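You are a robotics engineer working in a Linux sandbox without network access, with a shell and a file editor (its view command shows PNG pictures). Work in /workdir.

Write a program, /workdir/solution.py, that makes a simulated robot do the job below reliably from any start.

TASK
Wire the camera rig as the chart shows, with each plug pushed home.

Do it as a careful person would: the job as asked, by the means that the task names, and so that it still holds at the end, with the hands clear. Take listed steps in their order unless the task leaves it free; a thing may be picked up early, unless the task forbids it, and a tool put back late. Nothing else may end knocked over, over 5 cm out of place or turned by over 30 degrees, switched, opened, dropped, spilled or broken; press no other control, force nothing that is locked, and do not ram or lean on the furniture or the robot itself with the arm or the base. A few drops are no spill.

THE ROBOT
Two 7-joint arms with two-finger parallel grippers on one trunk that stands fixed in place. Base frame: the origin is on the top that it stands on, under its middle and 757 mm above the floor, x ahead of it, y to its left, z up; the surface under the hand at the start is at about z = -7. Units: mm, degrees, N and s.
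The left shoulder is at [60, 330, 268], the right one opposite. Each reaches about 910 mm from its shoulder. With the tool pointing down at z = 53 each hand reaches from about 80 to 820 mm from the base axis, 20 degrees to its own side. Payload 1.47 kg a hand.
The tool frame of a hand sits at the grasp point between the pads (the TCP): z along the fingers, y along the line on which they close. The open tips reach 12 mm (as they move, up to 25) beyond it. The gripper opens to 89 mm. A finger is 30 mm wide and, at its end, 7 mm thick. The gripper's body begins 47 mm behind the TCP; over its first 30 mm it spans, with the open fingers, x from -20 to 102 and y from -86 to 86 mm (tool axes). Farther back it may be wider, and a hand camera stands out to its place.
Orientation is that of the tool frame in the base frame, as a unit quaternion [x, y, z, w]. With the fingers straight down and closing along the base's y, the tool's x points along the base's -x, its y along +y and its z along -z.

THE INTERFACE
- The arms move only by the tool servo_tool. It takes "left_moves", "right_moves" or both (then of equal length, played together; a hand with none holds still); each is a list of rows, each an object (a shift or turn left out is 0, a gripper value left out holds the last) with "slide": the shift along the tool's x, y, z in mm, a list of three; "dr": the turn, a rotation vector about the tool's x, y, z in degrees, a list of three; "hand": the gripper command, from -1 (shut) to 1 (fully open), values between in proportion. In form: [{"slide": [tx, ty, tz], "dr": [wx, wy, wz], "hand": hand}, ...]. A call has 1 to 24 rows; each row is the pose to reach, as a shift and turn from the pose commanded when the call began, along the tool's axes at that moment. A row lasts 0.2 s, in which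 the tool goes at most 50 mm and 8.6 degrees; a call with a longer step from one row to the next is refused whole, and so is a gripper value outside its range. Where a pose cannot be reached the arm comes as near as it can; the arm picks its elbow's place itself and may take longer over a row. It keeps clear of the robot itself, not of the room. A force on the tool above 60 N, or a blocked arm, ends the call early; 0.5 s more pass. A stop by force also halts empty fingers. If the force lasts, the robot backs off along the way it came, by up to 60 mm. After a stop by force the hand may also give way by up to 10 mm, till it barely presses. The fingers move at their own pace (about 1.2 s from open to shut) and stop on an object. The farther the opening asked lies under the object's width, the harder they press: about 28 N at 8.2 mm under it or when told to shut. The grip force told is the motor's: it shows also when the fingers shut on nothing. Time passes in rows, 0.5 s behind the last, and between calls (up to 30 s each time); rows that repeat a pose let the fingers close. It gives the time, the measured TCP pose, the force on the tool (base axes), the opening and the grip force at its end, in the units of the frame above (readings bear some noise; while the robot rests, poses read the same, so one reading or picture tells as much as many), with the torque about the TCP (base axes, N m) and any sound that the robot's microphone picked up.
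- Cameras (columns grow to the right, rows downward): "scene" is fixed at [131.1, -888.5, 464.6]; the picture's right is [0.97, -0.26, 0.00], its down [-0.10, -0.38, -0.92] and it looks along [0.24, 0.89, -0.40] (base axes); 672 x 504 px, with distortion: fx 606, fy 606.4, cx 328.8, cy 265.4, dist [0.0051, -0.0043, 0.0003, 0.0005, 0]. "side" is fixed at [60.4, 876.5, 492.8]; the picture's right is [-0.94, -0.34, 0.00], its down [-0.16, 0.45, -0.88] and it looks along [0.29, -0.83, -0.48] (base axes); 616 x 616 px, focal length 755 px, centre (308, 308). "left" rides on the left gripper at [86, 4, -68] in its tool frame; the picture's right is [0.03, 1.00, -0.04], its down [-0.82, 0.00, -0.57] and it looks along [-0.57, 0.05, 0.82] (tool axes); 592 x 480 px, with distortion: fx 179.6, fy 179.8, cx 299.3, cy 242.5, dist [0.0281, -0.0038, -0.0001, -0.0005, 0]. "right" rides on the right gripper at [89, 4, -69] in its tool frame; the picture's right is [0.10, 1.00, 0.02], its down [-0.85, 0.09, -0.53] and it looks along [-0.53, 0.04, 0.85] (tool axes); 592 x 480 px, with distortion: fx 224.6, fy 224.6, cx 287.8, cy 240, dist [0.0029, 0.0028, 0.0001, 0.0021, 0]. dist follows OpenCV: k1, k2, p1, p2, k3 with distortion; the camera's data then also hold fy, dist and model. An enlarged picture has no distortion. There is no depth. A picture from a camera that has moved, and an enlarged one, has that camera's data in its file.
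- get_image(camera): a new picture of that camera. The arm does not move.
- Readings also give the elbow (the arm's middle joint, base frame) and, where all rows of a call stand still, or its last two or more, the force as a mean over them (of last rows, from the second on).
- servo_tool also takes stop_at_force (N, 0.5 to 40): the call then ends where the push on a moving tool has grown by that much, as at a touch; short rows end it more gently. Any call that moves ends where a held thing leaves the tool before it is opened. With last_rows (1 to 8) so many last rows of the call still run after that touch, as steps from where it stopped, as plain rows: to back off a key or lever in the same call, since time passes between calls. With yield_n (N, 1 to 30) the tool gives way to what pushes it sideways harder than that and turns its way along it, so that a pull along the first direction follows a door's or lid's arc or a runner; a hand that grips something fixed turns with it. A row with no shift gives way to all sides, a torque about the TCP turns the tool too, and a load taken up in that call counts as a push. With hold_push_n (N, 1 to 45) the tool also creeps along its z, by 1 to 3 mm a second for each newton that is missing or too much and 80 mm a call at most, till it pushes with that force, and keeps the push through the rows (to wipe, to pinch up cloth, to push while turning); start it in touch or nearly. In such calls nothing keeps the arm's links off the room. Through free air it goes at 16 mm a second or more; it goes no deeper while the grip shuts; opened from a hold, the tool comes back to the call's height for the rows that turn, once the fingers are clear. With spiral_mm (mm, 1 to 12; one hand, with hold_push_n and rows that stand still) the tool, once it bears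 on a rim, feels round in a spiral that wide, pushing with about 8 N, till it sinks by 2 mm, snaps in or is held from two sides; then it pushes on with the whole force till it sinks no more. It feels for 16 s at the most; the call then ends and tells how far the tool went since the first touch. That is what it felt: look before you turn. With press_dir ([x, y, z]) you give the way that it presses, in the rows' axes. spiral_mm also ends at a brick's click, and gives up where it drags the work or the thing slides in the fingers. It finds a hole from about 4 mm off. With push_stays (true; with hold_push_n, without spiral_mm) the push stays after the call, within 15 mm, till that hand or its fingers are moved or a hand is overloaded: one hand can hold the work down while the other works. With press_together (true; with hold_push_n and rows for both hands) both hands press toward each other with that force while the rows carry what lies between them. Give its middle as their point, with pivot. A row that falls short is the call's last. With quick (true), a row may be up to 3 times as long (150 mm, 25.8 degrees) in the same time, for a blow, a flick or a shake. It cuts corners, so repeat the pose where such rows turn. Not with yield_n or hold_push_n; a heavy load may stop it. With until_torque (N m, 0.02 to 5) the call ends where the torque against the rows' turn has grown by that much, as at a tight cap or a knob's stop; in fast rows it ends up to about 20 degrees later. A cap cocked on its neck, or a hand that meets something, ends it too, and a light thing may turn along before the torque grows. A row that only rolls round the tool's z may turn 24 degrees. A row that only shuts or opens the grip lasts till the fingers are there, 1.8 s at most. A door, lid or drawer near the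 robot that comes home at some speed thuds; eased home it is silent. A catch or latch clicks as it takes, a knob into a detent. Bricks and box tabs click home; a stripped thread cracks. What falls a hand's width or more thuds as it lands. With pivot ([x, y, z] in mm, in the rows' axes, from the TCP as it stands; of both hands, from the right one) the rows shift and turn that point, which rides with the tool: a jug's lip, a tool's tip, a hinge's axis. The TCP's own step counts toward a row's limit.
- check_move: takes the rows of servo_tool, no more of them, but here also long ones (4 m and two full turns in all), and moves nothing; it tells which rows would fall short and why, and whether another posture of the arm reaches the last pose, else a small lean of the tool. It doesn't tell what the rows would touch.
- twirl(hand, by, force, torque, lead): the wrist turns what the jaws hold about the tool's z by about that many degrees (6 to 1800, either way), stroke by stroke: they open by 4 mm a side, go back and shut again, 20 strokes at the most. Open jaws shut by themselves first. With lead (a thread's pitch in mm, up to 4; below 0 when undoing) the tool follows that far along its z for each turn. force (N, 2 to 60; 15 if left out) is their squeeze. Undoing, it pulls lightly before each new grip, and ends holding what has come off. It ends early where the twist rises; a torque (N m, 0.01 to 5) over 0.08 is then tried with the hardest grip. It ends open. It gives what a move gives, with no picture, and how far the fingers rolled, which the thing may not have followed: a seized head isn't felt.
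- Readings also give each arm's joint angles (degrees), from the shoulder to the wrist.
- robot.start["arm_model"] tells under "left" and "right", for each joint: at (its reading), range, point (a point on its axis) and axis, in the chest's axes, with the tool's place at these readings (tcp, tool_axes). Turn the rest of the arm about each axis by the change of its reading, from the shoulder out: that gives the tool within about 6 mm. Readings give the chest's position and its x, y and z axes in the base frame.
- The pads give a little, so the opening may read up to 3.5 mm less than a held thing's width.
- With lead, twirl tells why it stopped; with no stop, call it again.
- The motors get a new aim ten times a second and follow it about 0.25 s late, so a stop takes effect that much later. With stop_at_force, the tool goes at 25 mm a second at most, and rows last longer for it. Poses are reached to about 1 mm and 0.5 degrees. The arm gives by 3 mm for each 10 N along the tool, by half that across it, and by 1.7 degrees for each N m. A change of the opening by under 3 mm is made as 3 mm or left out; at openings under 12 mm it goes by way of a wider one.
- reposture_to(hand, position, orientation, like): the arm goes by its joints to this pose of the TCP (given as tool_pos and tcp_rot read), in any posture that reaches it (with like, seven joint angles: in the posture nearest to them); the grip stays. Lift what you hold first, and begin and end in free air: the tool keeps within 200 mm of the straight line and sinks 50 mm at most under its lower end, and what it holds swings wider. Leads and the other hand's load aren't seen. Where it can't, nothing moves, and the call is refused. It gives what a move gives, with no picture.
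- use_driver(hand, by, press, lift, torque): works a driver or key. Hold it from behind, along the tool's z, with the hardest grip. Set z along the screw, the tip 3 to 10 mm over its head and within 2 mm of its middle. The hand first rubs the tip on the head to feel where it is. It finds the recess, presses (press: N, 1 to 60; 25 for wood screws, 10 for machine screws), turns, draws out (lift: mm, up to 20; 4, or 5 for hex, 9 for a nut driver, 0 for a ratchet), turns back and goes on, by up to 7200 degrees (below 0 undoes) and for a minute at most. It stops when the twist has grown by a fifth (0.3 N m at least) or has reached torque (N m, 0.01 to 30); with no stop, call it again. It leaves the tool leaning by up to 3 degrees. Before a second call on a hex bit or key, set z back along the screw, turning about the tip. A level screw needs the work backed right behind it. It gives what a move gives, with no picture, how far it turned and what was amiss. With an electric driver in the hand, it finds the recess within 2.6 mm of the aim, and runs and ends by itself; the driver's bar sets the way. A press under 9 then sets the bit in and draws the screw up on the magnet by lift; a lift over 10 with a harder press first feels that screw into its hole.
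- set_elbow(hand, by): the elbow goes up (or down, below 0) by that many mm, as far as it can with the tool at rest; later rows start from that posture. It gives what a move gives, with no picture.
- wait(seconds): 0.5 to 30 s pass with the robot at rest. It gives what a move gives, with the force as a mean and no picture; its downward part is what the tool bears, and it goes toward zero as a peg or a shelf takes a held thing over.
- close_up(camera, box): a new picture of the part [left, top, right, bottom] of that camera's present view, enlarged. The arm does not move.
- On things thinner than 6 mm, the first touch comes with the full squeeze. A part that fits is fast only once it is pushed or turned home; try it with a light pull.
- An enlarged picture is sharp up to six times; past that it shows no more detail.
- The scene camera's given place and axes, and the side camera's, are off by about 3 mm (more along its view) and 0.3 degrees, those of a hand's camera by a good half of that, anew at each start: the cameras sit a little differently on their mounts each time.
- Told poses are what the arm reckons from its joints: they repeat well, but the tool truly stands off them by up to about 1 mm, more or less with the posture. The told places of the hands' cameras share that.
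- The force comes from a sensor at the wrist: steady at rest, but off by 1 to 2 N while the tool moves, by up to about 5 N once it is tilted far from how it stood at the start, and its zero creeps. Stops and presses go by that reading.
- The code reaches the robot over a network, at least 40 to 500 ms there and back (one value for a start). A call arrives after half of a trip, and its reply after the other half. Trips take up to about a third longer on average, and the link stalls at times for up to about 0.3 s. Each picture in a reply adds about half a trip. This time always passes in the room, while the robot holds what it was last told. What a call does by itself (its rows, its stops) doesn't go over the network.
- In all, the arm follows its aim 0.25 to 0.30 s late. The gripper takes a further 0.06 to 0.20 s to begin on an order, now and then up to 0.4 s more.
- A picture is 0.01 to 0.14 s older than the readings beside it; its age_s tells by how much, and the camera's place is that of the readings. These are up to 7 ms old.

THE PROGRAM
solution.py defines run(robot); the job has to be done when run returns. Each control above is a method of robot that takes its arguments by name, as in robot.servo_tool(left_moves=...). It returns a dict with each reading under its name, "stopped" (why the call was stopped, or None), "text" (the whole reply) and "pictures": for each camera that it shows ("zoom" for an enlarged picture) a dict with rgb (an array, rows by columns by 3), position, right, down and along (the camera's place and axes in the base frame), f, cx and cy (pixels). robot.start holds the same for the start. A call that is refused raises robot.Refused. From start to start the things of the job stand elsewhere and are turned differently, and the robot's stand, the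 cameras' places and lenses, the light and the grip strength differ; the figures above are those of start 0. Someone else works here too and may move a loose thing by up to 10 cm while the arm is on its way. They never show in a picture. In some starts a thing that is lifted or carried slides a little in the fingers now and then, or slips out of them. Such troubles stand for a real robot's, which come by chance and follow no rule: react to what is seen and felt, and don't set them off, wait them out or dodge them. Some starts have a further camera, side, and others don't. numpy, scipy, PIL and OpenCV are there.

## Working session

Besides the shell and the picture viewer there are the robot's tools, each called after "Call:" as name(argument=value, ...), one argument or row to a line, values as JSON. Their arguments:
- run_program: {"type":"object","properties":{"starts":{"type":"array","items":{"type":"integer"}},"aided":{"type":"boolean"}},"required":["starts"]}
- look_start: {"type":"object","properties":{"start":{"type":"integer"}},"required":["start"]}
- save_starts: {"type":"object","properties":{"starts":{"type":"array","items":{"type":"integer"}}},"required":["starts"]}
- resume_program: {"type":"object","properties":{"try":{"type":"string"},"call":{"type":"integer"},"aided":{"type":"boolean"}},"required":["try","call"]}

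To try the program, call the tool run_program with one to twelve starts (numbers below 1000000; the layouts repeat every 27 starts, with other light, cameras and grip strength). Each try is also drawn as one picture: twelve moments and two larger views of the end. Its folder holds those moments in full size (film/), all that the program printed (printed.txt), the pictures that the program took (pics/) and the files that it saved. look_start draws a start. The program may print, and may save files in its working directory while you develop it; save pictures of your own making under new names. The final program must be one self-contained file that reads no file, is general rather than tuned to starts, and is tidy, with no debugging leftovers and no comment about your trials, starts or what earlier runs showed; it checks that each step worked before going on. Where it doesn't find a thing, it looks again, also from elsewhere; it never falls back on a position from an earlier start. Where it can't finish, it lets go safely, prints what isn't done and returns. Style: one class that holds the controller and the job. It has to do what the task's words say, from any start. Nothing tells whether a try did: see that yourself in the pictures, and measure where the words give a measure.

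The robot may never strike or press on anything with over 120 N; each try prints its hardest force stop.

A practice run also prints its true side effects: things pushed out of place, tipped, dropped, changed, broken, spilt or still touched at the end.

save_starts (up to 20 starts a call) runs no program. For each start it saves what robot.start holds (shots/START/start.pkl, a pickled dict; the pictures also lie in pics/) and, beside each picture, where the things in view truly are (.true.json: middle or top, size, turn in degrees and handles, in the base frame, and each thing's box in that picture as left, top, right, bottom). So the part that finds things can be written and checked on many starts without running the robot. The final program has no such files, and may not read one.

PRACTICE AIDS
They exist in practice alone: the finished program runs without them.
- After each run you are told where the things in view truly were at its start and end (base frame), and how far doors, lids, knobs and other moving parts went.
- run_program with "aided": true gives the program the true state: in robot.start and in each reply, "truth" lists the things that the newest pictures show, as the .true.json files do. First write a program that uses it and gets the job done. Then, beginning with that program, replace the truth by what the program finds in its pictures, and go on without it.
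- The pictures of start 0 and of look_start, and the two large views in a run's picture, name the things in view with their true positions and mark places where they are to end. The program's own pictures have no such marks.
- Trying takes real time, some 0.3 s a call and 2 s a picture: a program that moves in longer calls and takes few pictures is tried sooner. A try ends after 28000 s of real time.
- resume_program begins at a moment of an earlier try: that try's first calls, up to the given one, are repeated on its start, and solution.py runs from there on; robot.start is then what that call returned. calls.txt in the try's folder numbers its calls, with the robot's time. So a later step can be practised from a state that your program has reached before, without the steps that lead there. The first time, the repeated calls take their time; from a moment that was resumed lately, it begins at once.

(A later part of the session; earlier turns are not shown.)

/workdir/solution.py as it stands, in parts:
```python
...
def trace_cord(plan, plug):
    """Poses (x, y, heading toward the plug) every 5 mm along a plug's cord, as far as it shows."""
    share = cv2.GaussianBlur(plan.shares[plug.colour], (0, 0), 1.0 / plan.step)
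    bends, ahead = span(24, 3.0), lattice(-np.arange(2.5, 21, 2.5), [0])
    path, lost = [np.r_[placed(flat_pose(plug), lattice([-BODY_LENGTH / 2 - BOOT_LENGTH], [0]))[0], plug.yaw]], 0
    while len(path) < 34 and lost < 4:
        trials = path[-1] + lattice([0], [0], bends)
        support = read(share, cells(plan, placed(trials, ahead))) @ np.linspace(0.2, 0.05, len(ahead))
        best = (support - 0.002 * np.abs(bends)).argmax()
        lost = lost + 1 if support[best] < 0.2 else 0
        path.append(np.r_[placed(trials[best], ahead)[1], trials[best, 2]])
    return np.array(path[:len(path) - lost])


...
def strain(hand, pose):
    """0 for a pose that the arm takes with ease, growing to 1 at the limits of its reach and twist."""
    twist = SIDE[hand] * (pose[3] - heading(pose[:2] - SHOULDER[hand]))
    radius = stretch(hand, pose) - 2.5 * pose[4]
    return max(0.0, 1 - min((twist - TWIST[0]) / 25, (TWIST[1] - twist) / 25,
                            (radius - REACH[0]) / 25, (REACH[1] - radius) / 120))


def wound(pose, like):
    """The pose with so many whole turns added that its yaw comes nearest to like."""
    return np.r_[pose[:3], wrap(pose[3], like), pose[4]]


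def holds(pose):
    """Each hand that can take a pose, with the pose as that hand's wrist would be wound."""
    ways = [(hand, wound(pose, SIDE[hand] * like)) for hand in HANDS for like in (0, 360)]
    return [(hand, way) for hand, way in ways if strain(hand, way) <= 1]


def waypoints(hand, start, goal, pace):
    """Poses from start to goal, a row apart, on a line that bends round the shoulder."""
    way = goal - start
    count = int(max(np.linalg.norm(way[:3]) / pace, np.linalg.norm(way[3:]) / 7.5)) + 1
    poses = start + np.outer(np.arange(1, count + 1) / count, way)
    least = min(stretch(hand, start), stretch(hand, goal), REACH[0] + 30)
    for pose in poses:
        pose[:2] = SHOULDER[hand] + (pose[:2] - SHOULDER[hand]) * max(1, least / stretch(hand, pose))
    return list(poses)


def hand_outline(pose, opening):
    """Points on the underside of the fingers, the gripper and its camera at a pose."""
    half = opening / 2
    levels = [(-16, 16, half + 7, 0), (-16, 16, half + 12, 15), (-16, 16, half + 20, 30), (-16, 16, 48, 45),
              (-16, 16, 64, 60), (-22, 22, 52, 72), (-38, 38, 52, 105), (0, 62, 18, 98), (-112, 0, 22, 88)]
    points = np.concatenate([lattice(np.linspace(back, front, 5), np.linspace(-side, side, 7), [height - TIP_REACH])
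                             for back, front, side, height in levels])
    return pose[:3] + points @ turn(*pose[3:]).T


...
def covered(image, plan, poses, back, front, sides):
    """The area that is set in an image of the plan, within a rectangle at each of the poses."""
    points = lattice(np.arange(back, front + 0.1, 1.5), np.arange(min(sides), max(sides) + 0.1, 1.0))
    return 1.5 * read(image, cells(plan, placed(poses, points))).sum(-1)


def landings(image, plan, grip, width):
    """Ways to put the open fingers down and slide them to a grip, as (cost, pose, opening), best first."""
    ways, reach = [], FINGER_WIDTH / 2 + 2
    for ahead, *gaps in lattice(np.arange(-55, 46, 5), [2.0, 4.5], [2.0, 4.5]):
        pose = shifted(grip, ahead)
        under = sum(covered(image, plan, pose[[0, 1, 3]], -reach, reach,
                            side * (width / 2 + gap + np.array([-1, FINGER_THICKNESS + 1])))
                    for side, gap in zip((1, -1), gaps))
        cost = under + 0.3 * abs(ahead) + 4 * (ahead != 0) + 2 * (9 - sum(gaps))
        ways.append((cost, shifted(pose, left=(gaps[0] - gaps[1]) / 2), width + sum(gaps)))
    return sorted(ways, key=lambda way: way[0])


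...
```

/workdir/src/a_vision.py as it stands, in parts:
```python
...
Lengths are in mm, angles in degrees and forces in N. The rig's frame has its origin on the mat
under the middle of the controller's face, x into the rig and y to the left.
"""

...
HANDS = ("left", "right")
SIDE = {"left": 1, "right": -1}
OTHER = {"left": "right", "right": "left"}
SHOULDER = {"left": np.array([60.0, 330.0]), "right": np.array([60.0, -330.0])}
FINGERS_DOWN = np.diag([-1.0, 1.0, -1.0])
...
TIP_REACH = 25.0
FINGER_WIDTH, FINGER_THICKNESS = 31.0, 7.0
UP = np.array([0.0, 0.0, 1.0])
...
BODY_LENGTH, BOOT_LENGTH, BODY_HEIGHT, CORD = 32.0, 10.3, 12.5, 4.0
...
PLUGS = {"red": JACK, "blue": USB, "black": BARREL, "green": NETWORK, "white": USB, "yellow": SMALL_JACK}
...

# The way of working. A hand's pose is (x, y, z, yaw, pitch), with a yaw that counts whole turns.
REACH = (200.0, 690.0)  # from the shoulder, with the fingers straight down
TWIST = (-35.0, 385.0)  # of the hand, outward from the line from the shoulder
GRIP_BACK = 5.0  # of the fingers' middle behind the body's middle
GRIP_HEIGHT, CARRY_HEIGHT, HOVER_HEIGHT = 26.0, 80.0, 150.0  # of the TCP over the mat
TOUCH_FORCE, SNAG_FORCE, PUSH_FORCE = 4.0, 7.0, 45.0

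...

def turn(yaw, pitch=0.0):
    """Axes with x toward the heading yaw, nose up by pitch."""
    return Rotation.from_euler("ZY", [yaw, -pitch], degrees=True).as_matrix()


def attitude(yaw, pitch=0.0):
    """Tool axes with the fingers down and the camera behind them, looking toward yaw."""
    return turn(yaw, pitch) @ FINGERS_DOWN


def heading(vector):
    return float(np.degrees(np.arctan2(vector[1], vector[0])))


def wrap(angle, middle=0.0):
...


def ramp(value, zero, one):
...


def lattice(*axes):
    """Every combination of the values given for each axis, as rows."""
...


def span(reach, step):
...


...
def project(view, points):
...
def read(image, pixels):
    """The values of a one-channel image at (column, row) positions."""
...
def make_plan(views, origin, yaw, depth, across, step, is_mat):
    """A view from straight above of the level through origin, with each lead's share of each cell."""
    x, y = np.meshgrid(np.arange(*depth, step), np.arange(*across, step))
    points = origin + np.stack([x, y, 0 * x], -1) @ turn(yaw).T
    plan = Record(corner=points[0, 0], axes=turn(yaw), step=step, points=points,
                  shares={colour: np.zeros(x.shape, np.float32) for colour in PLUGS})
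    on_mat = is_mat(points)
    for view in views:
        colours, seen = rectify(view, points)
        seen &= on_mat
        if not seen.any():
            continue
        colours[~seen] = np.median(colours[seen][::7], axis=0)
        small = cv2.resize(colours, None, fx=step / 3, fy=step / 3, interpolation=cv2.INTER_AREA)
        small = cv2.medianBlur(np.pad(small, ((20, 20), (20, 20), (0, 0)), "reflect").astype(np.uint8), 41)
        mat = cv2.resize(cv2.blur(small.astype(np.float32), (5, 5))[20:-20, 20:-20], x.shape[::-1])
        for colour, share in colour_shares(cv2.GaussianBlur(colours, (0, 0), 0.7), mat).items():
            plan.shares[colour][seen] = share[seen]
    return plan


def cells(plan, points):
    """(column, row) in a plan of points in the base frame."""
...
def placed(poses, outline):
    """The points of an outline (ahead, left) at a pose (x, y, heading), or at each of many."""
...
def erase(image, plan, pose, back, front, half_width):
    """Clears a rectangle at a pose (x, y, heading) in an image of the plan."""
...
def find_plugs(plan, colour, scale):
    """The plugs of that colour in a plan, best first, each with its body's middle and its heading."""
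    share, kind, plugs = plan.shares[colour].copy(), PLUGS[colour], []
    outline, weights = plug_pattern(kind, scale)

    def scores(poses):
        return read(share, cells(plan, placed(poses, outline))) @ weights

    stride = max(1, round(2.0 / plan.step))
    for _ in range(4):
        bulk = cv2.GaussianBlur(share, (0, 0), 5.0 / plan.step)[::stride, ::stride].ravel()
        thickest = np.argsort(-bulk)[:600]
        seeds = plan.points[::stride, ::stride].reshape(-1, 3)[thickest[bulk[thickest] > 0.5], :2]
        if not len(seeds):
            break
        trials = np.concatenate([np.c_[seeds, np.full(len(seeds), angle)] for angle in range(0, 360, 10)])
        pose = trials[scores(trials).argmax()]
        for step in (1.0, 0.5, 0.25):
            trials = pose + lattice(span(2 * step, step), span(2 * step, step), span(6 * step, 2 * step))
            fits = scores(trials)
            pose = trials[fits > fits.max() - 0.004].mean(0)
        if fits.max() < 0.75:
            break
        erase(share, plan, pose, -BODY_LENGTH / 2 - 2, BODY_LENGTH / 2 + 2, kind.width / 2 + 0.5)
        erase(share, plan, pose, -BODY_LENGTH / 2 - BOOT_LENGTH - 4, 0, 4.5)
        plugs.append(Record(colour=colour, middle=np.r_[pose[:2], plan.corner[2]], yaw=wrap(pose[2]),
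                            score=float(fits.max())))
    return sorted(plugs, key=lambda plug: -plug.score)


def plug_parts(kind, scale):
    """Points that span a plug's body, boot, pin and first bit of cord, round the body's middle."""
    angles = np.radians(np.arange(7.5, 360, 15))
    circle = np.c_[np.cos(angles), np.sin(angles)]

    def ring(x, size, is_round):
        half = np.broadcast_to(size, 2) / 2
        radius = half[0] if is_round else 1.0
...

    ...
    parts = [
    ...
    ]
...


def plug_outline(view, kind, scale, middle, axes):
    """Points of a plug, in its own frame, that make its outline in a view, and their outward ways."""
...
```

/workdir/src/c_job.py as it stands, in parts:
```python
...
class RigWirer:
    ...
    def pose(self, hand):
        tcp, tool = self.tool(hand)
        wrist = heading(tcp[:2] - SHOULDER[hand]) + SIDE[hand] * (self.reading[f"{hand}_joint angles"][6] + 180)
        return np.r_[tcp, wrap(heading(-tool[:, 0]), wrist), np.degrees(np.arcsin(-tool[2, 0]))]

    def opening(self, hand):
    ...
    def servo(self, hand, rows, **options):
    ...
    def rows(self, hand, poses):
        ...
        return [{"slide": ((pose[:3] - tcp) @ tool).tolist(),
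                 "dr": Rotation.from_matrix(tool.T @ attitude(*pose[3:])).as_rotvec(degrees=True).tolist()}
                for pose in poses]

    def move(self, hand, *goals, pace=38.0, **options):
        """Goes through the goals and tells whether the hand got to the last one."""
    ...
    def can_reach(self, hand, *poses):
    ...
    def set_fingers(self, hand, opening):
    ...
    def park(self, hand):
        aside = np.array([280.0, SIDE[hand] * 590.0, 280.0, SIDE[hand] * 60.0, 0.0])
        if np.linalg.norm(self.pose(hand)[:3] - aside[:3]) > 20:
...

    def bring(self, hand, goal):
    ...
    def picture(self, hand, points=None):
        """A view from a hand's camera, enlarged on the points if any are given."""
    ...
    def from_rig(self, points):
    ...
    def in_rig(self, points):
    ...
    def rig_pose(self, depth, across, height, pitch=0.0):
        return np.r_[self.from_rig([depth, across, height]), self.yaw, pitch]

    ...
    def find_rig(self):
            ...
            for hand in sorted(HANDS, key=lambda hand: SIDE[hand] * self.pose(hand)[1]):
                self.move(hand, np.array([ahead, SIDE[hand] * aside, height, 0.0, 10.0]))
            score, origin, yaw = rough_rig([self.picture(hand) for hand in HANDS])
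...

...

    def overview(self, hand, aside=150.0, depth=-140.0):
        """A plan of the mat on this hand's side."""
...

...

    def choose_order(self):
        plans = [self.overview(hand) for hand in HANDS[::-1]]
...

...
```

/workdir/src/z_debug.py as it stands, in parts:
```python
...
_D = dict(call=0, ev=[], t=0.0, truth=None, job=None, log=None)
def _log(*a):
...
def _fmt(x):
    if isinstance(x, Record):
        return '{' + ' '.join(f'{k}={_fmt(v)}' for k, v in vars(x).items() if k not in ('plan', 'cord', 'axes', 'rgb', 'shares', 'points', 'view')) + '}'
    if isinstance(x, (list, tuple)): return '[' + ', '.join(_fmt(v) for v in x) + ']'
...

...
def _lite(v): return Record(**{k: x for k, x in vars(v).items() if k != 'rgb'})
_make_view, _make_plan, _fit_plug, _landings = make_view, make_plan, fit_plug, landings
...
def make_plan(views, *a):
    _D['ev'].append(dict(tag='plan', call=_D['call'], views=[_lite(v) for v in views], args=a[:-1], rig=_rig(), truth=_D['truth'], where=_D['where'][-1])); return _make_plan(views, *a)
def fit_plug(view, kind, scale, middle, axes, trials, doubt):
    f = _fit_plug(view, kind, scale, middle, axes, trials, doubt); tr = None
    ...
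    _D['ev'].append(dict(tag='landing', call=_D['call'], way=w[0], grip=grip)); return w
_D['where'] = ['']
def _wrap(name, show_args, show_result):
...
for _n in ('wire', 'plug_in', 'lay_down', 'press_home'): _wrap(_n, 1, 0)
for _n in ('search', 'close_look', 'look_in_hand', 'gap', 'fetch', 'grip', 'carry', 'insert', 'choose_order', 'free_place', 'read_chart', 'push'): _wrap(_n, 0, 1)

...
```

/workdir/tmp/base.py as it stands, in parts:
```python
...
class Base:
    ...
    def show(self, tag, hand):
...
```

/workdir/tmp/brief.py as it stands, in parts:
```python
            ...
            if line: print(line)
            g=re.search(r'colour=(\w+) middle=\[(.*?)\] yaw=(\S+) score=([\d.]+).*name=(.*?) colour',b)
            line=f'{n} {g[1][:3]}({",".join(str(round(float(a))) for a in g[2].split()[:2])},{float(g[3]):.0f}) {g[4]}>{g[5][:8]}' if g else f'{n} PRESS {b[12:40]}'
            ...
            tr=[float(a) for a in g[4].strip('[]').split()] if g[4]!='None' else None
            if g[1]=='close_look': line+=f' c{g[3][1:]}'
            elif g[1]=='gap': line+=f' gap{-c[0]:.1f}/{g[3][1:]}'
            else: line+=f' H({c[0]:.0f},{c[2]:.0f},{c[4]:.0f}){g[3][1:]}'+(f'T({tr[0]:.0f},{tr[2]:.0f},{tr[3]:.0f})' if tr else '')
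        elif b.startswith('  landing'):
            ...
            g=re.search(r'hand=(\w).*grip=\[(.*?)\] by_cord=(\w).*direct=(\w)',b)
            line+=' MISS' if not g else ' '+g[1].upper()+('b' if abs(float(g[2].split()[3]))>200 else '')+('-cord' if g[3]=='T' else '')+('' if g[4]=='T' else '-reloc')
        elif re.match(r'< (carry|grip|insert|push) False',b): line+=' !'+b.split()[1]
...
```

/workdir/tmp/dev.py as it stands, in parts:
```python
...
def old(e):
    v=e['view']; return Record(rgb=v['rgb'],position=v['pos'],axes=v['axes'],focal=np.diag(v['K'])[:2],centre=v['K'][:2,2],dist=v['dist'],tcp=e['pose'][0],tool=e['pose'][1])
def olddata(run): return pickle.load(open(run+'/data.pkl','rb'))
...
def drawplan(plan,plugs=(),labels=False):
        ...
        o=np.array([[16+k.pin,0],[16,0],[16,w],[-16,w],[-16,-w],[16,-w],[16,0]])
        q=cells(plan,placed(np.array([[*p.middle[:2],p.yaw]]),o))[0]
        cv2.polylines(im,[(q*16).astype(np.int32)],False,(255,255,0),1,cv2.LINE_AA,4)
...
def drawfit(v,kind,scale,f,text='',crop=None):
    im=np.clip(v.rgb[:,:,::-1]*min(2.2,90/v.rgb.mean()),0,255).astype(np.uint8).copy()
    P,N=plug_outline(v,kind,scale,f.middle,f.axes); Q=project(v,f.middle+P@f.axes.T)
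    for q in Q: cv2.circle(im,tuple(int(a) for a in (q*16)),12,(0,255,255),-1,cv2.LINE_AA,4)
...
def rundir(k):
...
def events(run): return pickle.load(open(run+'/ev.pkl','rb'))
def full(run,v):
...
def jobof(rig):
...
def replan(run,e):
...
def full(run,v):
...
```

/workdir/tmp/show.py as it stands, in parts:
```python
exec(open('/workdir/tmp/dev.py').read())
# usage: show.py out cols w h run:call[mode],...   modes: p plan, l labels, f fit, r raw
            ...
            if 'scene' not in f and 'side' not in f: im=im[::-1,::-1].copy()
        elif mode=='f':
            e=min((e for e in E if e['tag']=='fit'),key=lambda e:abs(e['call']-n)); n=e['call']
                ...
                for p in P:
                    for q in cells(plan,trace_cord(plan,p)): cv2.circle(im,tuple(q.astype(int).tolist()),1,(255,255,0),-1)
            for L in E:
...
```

View /workdir/tmp/a.png

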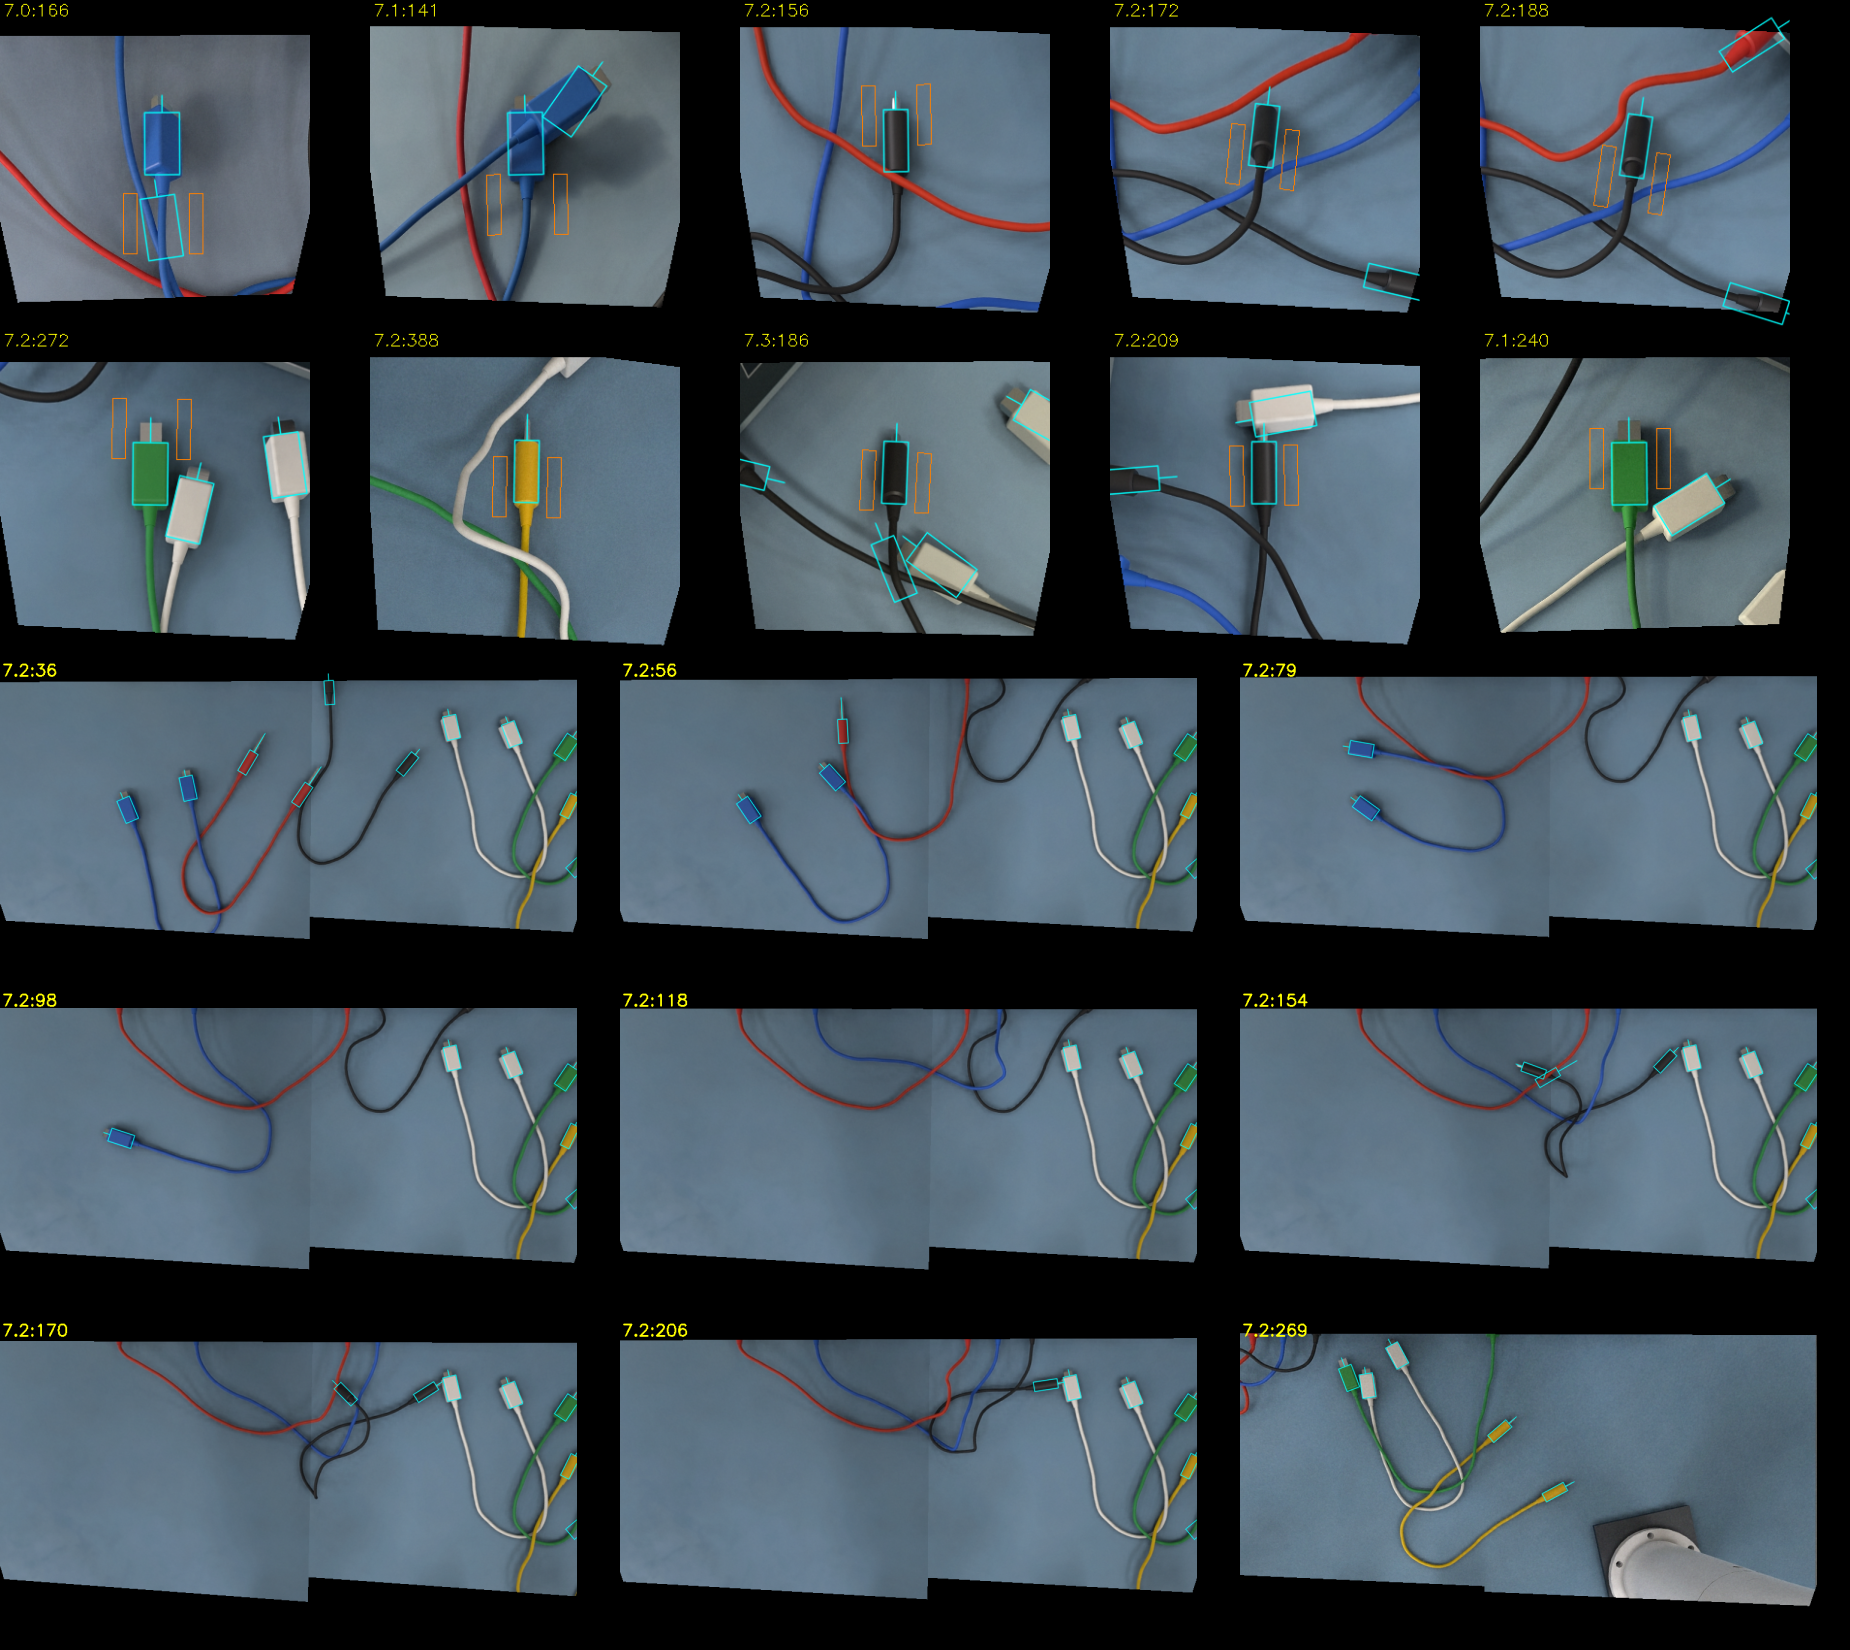

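```bash
cd /workdir && python - <<'E'
s=open('src/a_vision.py').read()
s=s.replace('''def turn(yaw, pitch=0.0):
    """Axes with x toward the heading yaw, nose up by pitch."""
    return Rotation.from_euler("ZY", [yaw, -pitch], degrees=True).as_matrix()


def attitude(yaw, pitch=0.0):
    """Tool axes with the fingers down and the camera behind them, looking toward yaw."""
    return turn(yaw, pitch) @ FINGERS_DOWN
''','''def turn(yaw, pitch=0.0, roll=0.0):
    """Axes with x toward the heading yaw, the nose up by pitch and the left side up by roll."""
    return Rotation.from_euler("ZYX", np.stack([yaw, -pitch, roll], -1), degrees=True).as_matrix()


def angles(axes):
    return Rotation.from_matrix(axes).as_euler("ZYX", degrees=True) * [1, -1, 1]


def make_pose(place, yaw, pitch=0.0, roll=0.0):
    return np.r_[place, yaw, pitch, roll].astype(float)


def shifted(pose, ahead=0.0, left=0.0, up=0.0):
    return pose + np.r_[turn(pose[3]) @ [ahead, left, up], 0, 0, 0]


def at_height(pose, z):
    return np.r_[pose[:2], z, pose[3:]]


def flat(pose):
    """A pose as seen from above: (x, y, heading)."""
    return pose[[0, 1, 3]]
''')
s=s.replace("# The way of working. A hand's pose is (x, y, z, yaw, pitch), with a yaw that counts whole turns.","# The way of working.")
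s=s.replace("GRIP_BACK = 5.0 ","GRIP_BACK = 9.0 ").replace("TOUCH_FORCE, SNAG_FORCE, PUSH_FORCE = 4.0, 7.0, 45.0","TOUCH_FORCE, SNAG_FORCE, PUSH_FORCE = 4.0, 10.0, 48.0")
s=s.replace("x into the rig and y to the left.\n","x into the rig and y to the left. A pose is\n(x, y, z, yaw, pitch, roll); a level hand has its fingers down and its camera behind them, and a\nhand's yaw counts the whole turns of its wrist.\n")
s=s.replace("plan = Record(corner=points[0, 0], axes=turn(yaw), step=step, points=points,","plan = Record(corner=points[0, 0], axes=turn(yaw), step=step, points=points, eye=views[0].position,")
s=s.replace('''Record(colour=colour, middle=np.r_[pose[:2], plan.corner[2]], yaw=wrap(pose[2]),
                            score=float(fits.max())))''','''Record(colour=colour, pose=make_pose([*pose[:2], plan.corner[2]], wrap(pose[2])),
                            score=float(fits.max()), plan=plan))''')
s=s.replace('''    angles = np.radians(np.arange(7.5, 360, 15))
    circle = np.c_[np.cos(angles), np.sin(angles)]
''','''    bearings = np.radians(np.arange(7.5, 360, 15))
    circle = np.c_[np.cos(bearings), np.sin(bearings)]
''')
i=s.index('def fit_plug')
s=s[:i]+'''def edge_meter(view, middle, axes):
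    """A function that tells how strong the edges from a thing to the mat are, at pixels of a view."""
    logs = np.log(cv2.GaussianBlur(view.rgb.astype(np.float32), (0, 0), 1.0) + 8.0)
    images = [logs.mean(-1), 2 * (logs[..., 0] - logs[..., 1]), 2 * (logs[..., 1] - logs[..., 2])]
    behind = project(view, middle + lattice(np.arange(-55, -18, 3), span(40, 3), [0]) @ axes.T)
    light = read(images[0], behind)
    images = [image - np.median(read(image, behind)[light >= np.percentile(light, 25)]) for image in images]
    solid = np.maximum(ramp(np.hypot(*images[1:]), 0.1, 0.36), ramp(images[0], -0.8, -1.2))

    def contrast(at, outward, reach):
        step = sum((read(image, at + reach * outward) - read(image, at - reach * outward)) ** 2 for image in images)
        return np.sqrt(step) * ramp(read(solid, at - 0.8 * outward) - read(solid, at + 0.8 * outward), 0.1, 0.45)

    return contrast


def fit_plug(views, kind, scale, guess, trials, doubt, held=False):
    """Fits a plug's outline to the edges in the views; the sides of a held plug don't count.

    trials are rough changes of the guessed pose to start from, in its own axes; doubt is how far
    each of the six may well be off. Gives the pose, the change and the share of the outline seen.
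    """
    base = turn(*guess[3:])
    meters = [edge_meter(view, guess[:3], base) for view in views]

    def moved(change):
        return guess[:3] + change[..., :3] @ base.T, base @ turn(*change[..., 3:].T)

    def outline(view, change):
        points, normals = plug_outline(view, kind, scale, *moved(change))
        hidden = held & (np.abs(points[:, 1]) > kind.width / 2 * scale - 1.2)
        return points[~hidden], normals[~hidden]

    def pixels(view, points, change):
        middle, axes = moved(change)
        return project(view, middle[..., None, :] + points @ np.swapaxes(axes, -1, -2))

    def misfit(change, edges):
        offs = [((pixels(edge.view, edge.points, change) - edge.found) * edge.normals).sum(1)
                / (edge.normals ** 2).sum(1) for edge in edges]
        return np.concatenate([edge.weight * np.arctan(off / 0.5) for edge, off in zip(edges, offs)] + [change / doubt])

    rough = -0.003 * ((trials / doubt) ** 2).sum(1)
    for view, contrast in zip(views, meters):
        points, normals = outline(view, trials.mean(0))
        rough += ramp(contrast(pixels(view, points[::2], trials), normals[::2], 0.7), 0.1, 0.4).mean(1)
    change = trials[rough.argmax()]
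    for reach in (1.5, 1.0, 0.6):
        edges, steps = [], span(reach, 0.05)
        for view, contrast in zip(views, meters):
            points, normals = outline(view, change)
            lines = pixels(view, points, change)[:, None] + steps[:, None] * normals[:, None]
            profiles = ndimage.gaussian_filter1d(contrast(lines, normals[:, None], 0.3), 2, axis=1)
            best = profiles.argmax(1)
            edges.append(Record(view=view, points=points, normals=normals, found=lines[np.arange(len(best)), best],
                                weight=ramp(profiles.max(1), 0.08, 0.25), near=np.abs(steps[best]) < 0.5))
        change = least_squares(misfit, change, args=(edges,), max_nfev=15).x
    middle, axes = moved(change)
    return Record(pose=make_pose(middle, *angles(axes)), change=change,
                  seen=float(np.mean([(edge.weight * edge.near).mean() for edge in edges])))
'''
open('src/a_vision.py','w').write(s)
E
cat > src/b_plan.py <<'E'


def fit_loose_plug(views, kind, scale, guess):
    """The pose of a plug that may lie raised, tilted or rolled, from one view behind and one beside it."""
    level = fit_plug(views[:1], kind, scale, guess, lattice(span(9, 1), span(3, 1), [0], span(6, 2), [0], [0]),
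                     np.array([5, 3, 0.1, 5, 0.1, 0.1]))
    to_eye = (views[0].position - level.pose[:3]) @ turn(level.pose[3])
    fits = []
    for roll in (0,) if kind.round else (0, 30, -30, 60, -60, 90):
        trials = lattice(span(1.5, 1.5), span(2.4, 1.2), np.arange(0, 22, 3), [0], span(30, 6), [roll])
        trials[:, :2] += np.outer(trials[:, 2], to_eye[:2] / to_eye[2])
        fits.append(fit_plug(views, kind, scale, level.pose, trials, np.array([15, 8, 10, 5, 15, 60])))
        if fits[-1].seen > 0.75:
            break
    return max(fits, key=lambda fit: fit.seen - 0.03 * (abs(fit.pose[5]) > 20))


def trace_cord(plug):
    """Poses (x, y, heading toward the plug) every 5 mm along a plug's cord, as far as it shows."""
    plan = plug.plan
    share = cv2.GaussianBlur(plan.shares[plug.colour], (0, 0), 1.0 / plan.step)
    bends, ahead = span(24, 3.0), lattice(-np.arange(2.5, 21, 2.5), [0])
    path, lost = [flat(shifted(on_plan(plug.plan, plug.pose), -BODY_LENGTH / 2 - BOOT_LENGTH))], 0
    while len(path) < 40 and lost < 4:
        trials = path[-1] + lattice([0], [0], bends)
        support = read(share, cells(plan, placed(trials, ahead))) @ np.linspace(0.22, 0.03, len(ahead))
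        best = (support - 0.002 * np.abs(bends)).argmax()
        lost = lost + 1 if support[best] < 0.2 else 0
        path.append(np.r_[placed(trials[best], ahead)[1], trials[best, 2]])
    return np.array(path[:len(path) - lost])


def find_cord(plan, colour, guess):
    """The stretch of a cord (x, y, heading) that lies nearest to a guess; None if there is none."""
    offsets = lattice(span(12, 0.5), span(20, 4))
    trials = np.c_[placed(guess, offsets[:, :1] * [0, 1]), guess[2] + offsets[:, 1]]
    support = read(plan.shares[colour], cells(plan, placed(trials, lattice(span(14, 2), span(2, 1))))).mean(1)
    best = (support - np.abs(offsets) @ [0.01, 0.002]).argmax()
    return trials[best] if support[best] > 0.45 else None


def on_plan(plan, pose):
    """The pose at which a thing shows in a plan, if it stands higher than the plan's level."""
    ray = pose[:3] - plan.eye
    return make_pose(plan.eye + ray * (plan.corner[2] - plan.eye[2]) / ray[2], pose[3])


def is_left_end(plug, other):
    """Whether a plug is the left one once its lead is laid as a plain U that opens toward the rig."""
    mine, theirs = (cord[:26][-1] for cord in (plug.cord, other.cord))
    chord = heading(theirs - mine)
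    return mine[2] - theirs[2] + wrap(chord - mine[2] - 180) + wrap(theirs[2] - chord) > 0


# ----------------------------------------------------------------------------------- planning

def stretch(hand, pose):
    return float(np.linalg.norm(pose[:2] - SHOULDER[hand]))


def strain(hand, pose):
    """0 for a pose that the arm takes with ease, growing to 1 at the limits of its reach and twist."""
    twist = SIDE[hand] * (pose[3] - heading(pose[:2] - SHOULDER[hand]))
    radius = stretch(hand, pose) - pose[4] * (5.0 if pose[4] > 0 else 2.5)
    return max(0.0, 1 - min((twist - TWIST[0]) / 25, (TWIST[1] - twist) / 25,
                            (radius - REACH[0]) / 25, (REACH[1] - radius) / 120))


def wound(pose, like):
    """The pose with so many whole turns added that its yaw comes nearest to like."""
    return np.r_[pose[:3], wrap(pose[3], like), pose[4:]]


def holds(pose):
    """Each hand that can take a pose, with the pose as that hand's wrist would be wound."""
    ways = [(hand, wound(pose, SIDE[hand] * like)) for hand in HANDS for like in (0, 360)]
    return [(hand, way) for hand, way in ways if strain(hand, way) <= 1]


def waypoints(hand, start, goal, pace):
    """Poses from start to goal, a row apart, on a line that bends round the shoulder."""
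    way = goal - start
    count = int(max(np.linalg.norm(way[:3]) / pace, np.linalg.norm(way[3:]) / 7.0)) + 1
    poses = start + np.outer(np.arange(1, count + 1) / count, way)
    least = min(stretch(hand, start), stretch(hand, goal), REACH[0] + 30)
    for pose in poses:
        pose[:2] = SHOULDER[hand] + (pose[:2] - SHOULDER[hand]) * np.clip(least / stretch(hand, pose), 1, 1.3)
    return list(poses)


def hand_outline(pose, opening):
    """Points on the underside of the fingers, the gripper and its camera at a pose."""
    half, edge = opening / 2, FINGER_WIDTH / 2
    levels = [(-edge, edge, half + FINGER_THICKNESS, 0), (-edge, edge, half + 12, 15), (-edge, edge, half + 20, 30),
              (-edge, edge, 48, 45), (-edge, edge, 64, 60), (-22, 22, 52, 72), (-38, 38, 52, 105),
              (0, 62, 18, 98), (-112, 0, 22, 88)]
    points = np.concatenate([lattice(np.linspace(back, front, 5), np.linspace(-side, side, 7), [height - TIP_REACH])
                             for back, front, side, height in levels])
    return pose[:3] + points @ turn(*pose[3:]).T


def clutter(plan, plug, cord=()):
    """An image of the plan that is 1 on all leads, but for one plug and the given poses of its cord."""
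    image, kind = np.max(list(plan.shares.values()), axis=0), PLUGS[plug.colour]
    pose, end = flat(on_plan(plan, plug.pose)), BODY_LENGTH / 2 + 3
    erase(image, plan, pose, -end, end, kind.width / 2 + 1.0)
    erase(image, plan, pose, 0, end + kind.pin, kind.hole[0] / 2 + 1.0)
    erase(image, plan, pose, -end - BOOT_LENGTH, 0, 4.5)
    for stretch_of_cord in cord:
        erase(image, plan, stretch_of_cord, -4, 4, CORD / 2 + 1.2)
    return image


def covered(image, plan, poses, back, front, sides, step=1.0):
    """The area that is set in an image of the plan, within a rectangle at each of the poses."""
    points = lattice(np.arange(back, front + 0.1, step), np.arange(min(sides), max(sides) + 0.1, step))
    return step * step * read(image, cells(plan, placed(poses, points))).sum(-1)


def landings(plan, plug, cord, grip, width):
    """Ways to put the open fingers down and slide them to a grip, as (cost, pose, opening), best first."""
    leads, strangers = clutter(plan, plug), clutter(plan, plug, cord)
    ways, reach = [], FINGER_WIDTH / 2 + 2
    for ahead, *gaps in lattice(np.arange(-55, 46, 5), [2.0, 4.5], [2.0, 4.5]):
        pose, inner = shifted(grip, ahead), width / 2 + np.array(gaps)
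        under = sum(covered(leads, plan, flat(pose), -reach, reach, side * (edge + np.array([-1, FINGER_THICKNESS + 1])))
                    for side, edge in zip((1, -1), inner))
        between = covered(strangers, plan, flat(pose), -reach, reach, inner * [1, -1])
        cost = under + between + max(0.6 * ahead, -0.3 * ahead) + 5 * (ahead != 0) + 2 * (9 - sum(gaps))
        ways.append((cost, shifted(pose, left=(gaps[0] - gaps[1]) / 2), inner.sum()))
    return sorted(ways, key=lambda way: way[0])


def hanging_loop(ends, ahead):
    """About where a lead comes to lie that is plugged in at both ends, as points seen from above."""
    sag = 290 - 0.5 * np.linalg.norm(ends[0] - ends[1])
    t = np.linspace(0, 1, 60)[:, None]
    loop = ends[0] + (ends[1] - ends[0]) * t * t * (3 - 2 * t) - ahead * (42 + 3 * sag * t * (1 - t))
    return np.vstack([ends[0], loop, ends[1]])[:, :2]


def harm(loop, plugs, others):
    """How much it covers, sweeps and drags another lead if a lead is first brought from plugs to loop."""
    swept = cv2.convexHull(np.vstack([loop] + [plug.cord[:, :2] for plug in plugs]).astype(np.float32))
    cost = 0.0
    for other in others:
        inside = ramp(np.array([cv2.pointPolygonTest(swept, point[:2].tolist(), True) for point in other.cord]), -25, 10)
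        cost += 0.5 * inside[0] + 0.3 * inside.mean() + ramp(np.linalg.norm(loop - other.pose[:2], axis=1).min(), 50, 15)
    for plug in plugs if others else []:
        along = cells(plug.plan, placed(plug.cord, lattice(span(2, 1), [0])))
        hidden = read(plug.plan.shares[others[0].colour], along) * (1 - read(plug.plan.shares[plug.colour], along))
        cost += 0.7 * ramp(hidden.sum(), 1.5, 4)
    return cost


def lead_order(loops, plugs):
    """The order of the leads in which the earlier ones upset the later ones least; slack ones first."""
    costs = {(first, later): harm(loops[first], plugs[first], plugs[later])
             + np.linalg.norm(loops[first][0] - loops[first][-1]) / 300 for first, later in permutations(loops, 2)}
    return min(permutations(loops), key=lambda order: sum(costs[pair] for pair in combinations(order, 2)))
E
python - <<'E'
s=open('/workdir/src/c_job.py').read()
s=s.replace('''        return np.r_[tcp, wrap(heading(-tool[:, 0]), wrist), np.degrees(np.arcsin(-tool[2, 0]))]
''','''        return wound(make_pose(tcp, *angles(tool @ FINGERS_DOWN)), wrist)

    def force(self, hand):
        """The force on the tool, in the rig's axes."""
        return np.array(self.reading[f"{hand}_ft_force"]) @ turn(self.yaw)
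''')
s=s.replace('''                 "dr": Rotation.from_matrix(tool.T @ attitude(*pose[3:])).as_rotvec(degrees=True).tolist()}''','''                 "dr": Rotation.from_matrix(tool.T @ turn(*pose[3:]) @ FINGERS_DOWN).as_rotvec(degrees=True).tolist()}''')
s=s.replace("aside = np.array([280.0, SIDE[hand] * 590.0, 280.0, SIDE[hand] * 60.0, 0.0])","aside = make_pose([280, SIDE[hand] * 590, 280], SIDE[hand] * 60)")
s=s.replace("return np.r_[self.from_rig([depth, across, height]), self.yaw, pitch]","return make_pose(self.from_rig([depth, across, height]), self.yaw, pitch)")
s=s.replace("np.array([ahead, SIDE[hand] * aside, height, 0.0, 10.0])","make_pose([ahead, SIDE[hand] * aside, height], 0, 10)")
s=s[:s.index("    def overview(self")]+'''    def overview(self, hand, aside=150.0, depth=-120.0):
        """A plan of the mat on this hand's side, without the plugs that are home."""
        middle = self.in_rig(np.array([self.from_rig([depth, 0, 0])[0], 0, 0]))[1]
        self.bring(hand, self.rig_pose(depth, middle + SIDE[hand] * aside, 380, -9))
        edges = middle + SIDE[hand] * np.array([[-170, 230], [190, 600]])
        views = [self.picture(hand, self.from_rig(lattice([depth - 220, depth + 110], across, [0]))) for across in edges]
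        plan = make_plan(views, self.origin + BODY_HEIGHT / 2 * UP, self.yaw, (depth - 280, 0),
                         (edges.min(), edges.max()), 0.8, self.is_mat)
        for socket in self.sockets:
            if socket.filled:
                erase(plan.shares[socket.colour], plan, flat(on_plan(plan, self.home_pose(socket))), -30, 20, 14)
        return plan

    def loose_plugs(self, plan, colour):
        """What looks like a lead's loose plugs in a plan, each with the run of its cord."""
        shunned = [plug.pose for plug in self.phantoms if plug.colour == colour]
        plugs = [plug for plug in find_plugs(plan, colour, self.scale)
                 if plug.score > 1.2 or all(distance(plug.pose, pose) > 12 for pose in shunned)]
        for plug in plugs:
            plug.cord = trace_cord(plug)
        return plugs[:len(self.open_sockets(colour))]

    def search(self, colour):
        """Looks from one place after another till a lead's loose plugs are found."""
        sockets, plugs = self.open_sockets(colour), []
        near = "left" if self.in_rig(sockets[0].place)[1] > 0 else "right"
        for aside, depth in ((150, -120), (40, -220), (380, -100)):
            for hand in (near, OTHER[near]):
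                for plug in self.loose_plugs(self.overview(hand, aside, depth), colour):
                    if all(distance(old.pose, plug.pose) > 11 or old.score < plug.score for old in plugs):
                        plugs = [old for old in plugs if distance(old.pose, plug.pose) > 11] + [plug]
                plugs = sorted(plugs, key=lambda plug: -plug.score)[:len(sockets)]
                if len(plugs) == len(sockets) and plugs[-1].score > 0.95:
                    return plugs
            if plugs:
                break
        return plugs

    def view_of(self, hand, pose):
        return self.picture(hand, pose[:3] + lattice([-85, 60], [-50, 50], [0]) @ turn(pose[3]).T)

    def close_plan(self, view, pose):
        level = at_height(pose, self.origin[2] + BODY_HEIGHT / 2)
        return make_plan([view], level[:3], pose[3], (-100, 75), (-80, 80), 0.5, self.is_mat)

    def close_look(self, hand, plug):
        """The plug under the hand as it lies now, exactly and with what is round it; None if it isn't there."""
        views = [self.view_of(hand, plug.pose)]
        self.move(hand, min((shifted(self.pose(hand), left=side) for side in (-80, 80)),
                            key=lambda pose: strain(hand, pose) + self.in_rig(pose[:3])[0] / 200))
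        views.append(self.view_of(hand, plug.pose))
        plan = self.close_plan(views[0], plug.pose)
        near = [other for other in find_plugs(plan, plug.colour, self.scale) if distance(other.pose, plug.pose) < 25]
        for guess in sorted(near, key=lambda other: distance(other.pose, plug.pose))[:1] + [plug]:
            fit = fit_loose_plug(views, PLUGS[plug.colour], self.scale, guess.pose)
            if fit.seen > 0.3:
                if abs(fit.pose[4]) < 4 and fit.pose[2] < plan.corner[2] + 2.5:
                    fit.pose[:5] = on_plan(plan, fit.pose)[:5]
                return Record(colour=plug.colour, pose=fit.pose, plan=plan)
        return None

    def look_in_hand(self, way, kind):
        """How the plug sits in the fingers: its middle and tip in the hand's axes and its pitch; None if unclear."""
        pose = self.pose(way.hand)
        axes = turn(*pose[3:])
        guess = make_pose(pose[:3] + axes @ way.middle, *pose[3:])
        view = self.picture(way.hand, guess[:3] + lattice([-40, 60], [-15, 15], [0]) @ axes.T)
        fit = fit_plug([view], kind, self.scale, guess, lattice(span(12, 1), [0], span(4, 2), [0], span(24, 3), [0]),
                       np.array([4, 0.5, 1.2, 1, 6, 2]), held=True)
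        middle = (fit.pose[:3] - pose[:3]) @ axes
        tip = middle + turn(*fit.change[3:])[:, 0] * (BODY_LENGTH / 2 + kind.pin) * self.scale
        return Record(middle=middle, tip=tip, pitch=fit.change[4]) if fit.seen > 0.3 else None

    def gap(self, hand, socket):
        """How far the plug stands out of its socket, as seen from above; None if there is none."""
        home, kind = self.home_pose(socket), PLUGS[socket.colour]
        view = self.picture(hand, home[:3] + lattice([-60, 20], [-30, 30], [0]) @ turn(self.yaw).T)
        fit = fit_plug([view], kind, self.scale, home, lattice(np.arange(-kind.pin, 4), span(2, 1), *[[0]] * 4),
                       np.array([10, 2, 0.3, 2, 1, 2]))
        return -fit.change[0] if fit.seen > 0.25 else None

    # Choosing how to take a plug.

    def open_sockets(self, colour):
        """A lead's sockets that have no plug yet, from right to left."""
        return sorted((socket for socket in self.sockets if socket.colour == colour and not socket.filled),
                      key=lambda socket: self.in_rig(socket.place)[1])

    def home_pose(self, socket):
        return shifted(make_pose(socket.place, self.yaw), -BODY_LENGTH / 2 * self.scale)

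    def seat_pose(self, socket, like):
        """The hand's pose with a well held plug home in the socket, wound like the given pose."""
        return wound(shifted(self.home_pose(socket), -GRIP_BACK, up=GRIP_HEIGHT - BODY_HEIGHT / 2), like[3])

    def on_mat(self, pose, opening):
        """The pose at the height at which the hand all but touches the mat."""
        return shifted(pose, up=self.origin[2] + GRIP_HEIGHT - TIP_REACH - hand_outline(pose, opening)[:, 2].min())

    def body_grip(self, lying):
        """The hand's pose for the body of a plug, tilted as that is."""
        pitch = np.clip(lying[4], -25, 15)
        pose = make_pose(lying[:3] + turn(lying[3], pitch) @ [-GRIP_BACK, 0, GRIP_HEIGHT - BODY_HEIGHT / 2 - 2],
                         lying[3], pitch)
        return at_height(pose, max(pose[2], self.on_mat(pose, 0)[2]))

    def corner_grip(self, lying):
        """The pose of a hand that leans ahead, to get at a plug near the robot with its fingers' corners."""
        return self.on_mat(make_pose(lying[:3], lying[3], -20), 0)

    def cord_grip(self, cord):
        return make_pose([*cord[:2], self.origin[2] + TIP_REACH], cord[2])

    def clears_rig(self, pose, opening):
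        """Whether the hand can come straight down to a pose, past the rig and the seated plugs."""
        depth, across, height = self.in_rig(hand_outline(pose, opening)).T
        hit = (depth > -5) & (height < 88) | (depth > 15) & (np.abs(across) > 250) & (height < 118)
        for socket in self.sockets:
            if socket.filled:
                reach = np.where(depth > -BODY_LENGTH - 4, PLUGS[socket.colour].width / 2 + 2, 5)
                hit |= (depth > -45) & (np.abs(across - self.in_rig(socket.place)[1]) < reach) & (height < 42)
        return not hit.any()

    def ways_to_take(self, plug, socket, shun_body=False):
        """Ways to take a plug, best first: by its body if it can be, else by a corner or by its cord."""
        grips = [(0, self.body_grip(plug.pose), "body"), (4, self.corner_grip(plug.pose), "corner")]
        strangers = clutter(plug.plan, plug, plug.cord)
        for k in range(4, min(len(plug.cord), 30), 2):
            crowd = covered(strangers, plug.plan, plug.cord[k], -18, 18, (-17, 17))
            grips.append((7 - 9 * shun_body + 0.1 * k + crowd / 40, self.cord_grip(plug.cord[k]), "cord"))
        ways = []
        for cost, grip, part in grips:
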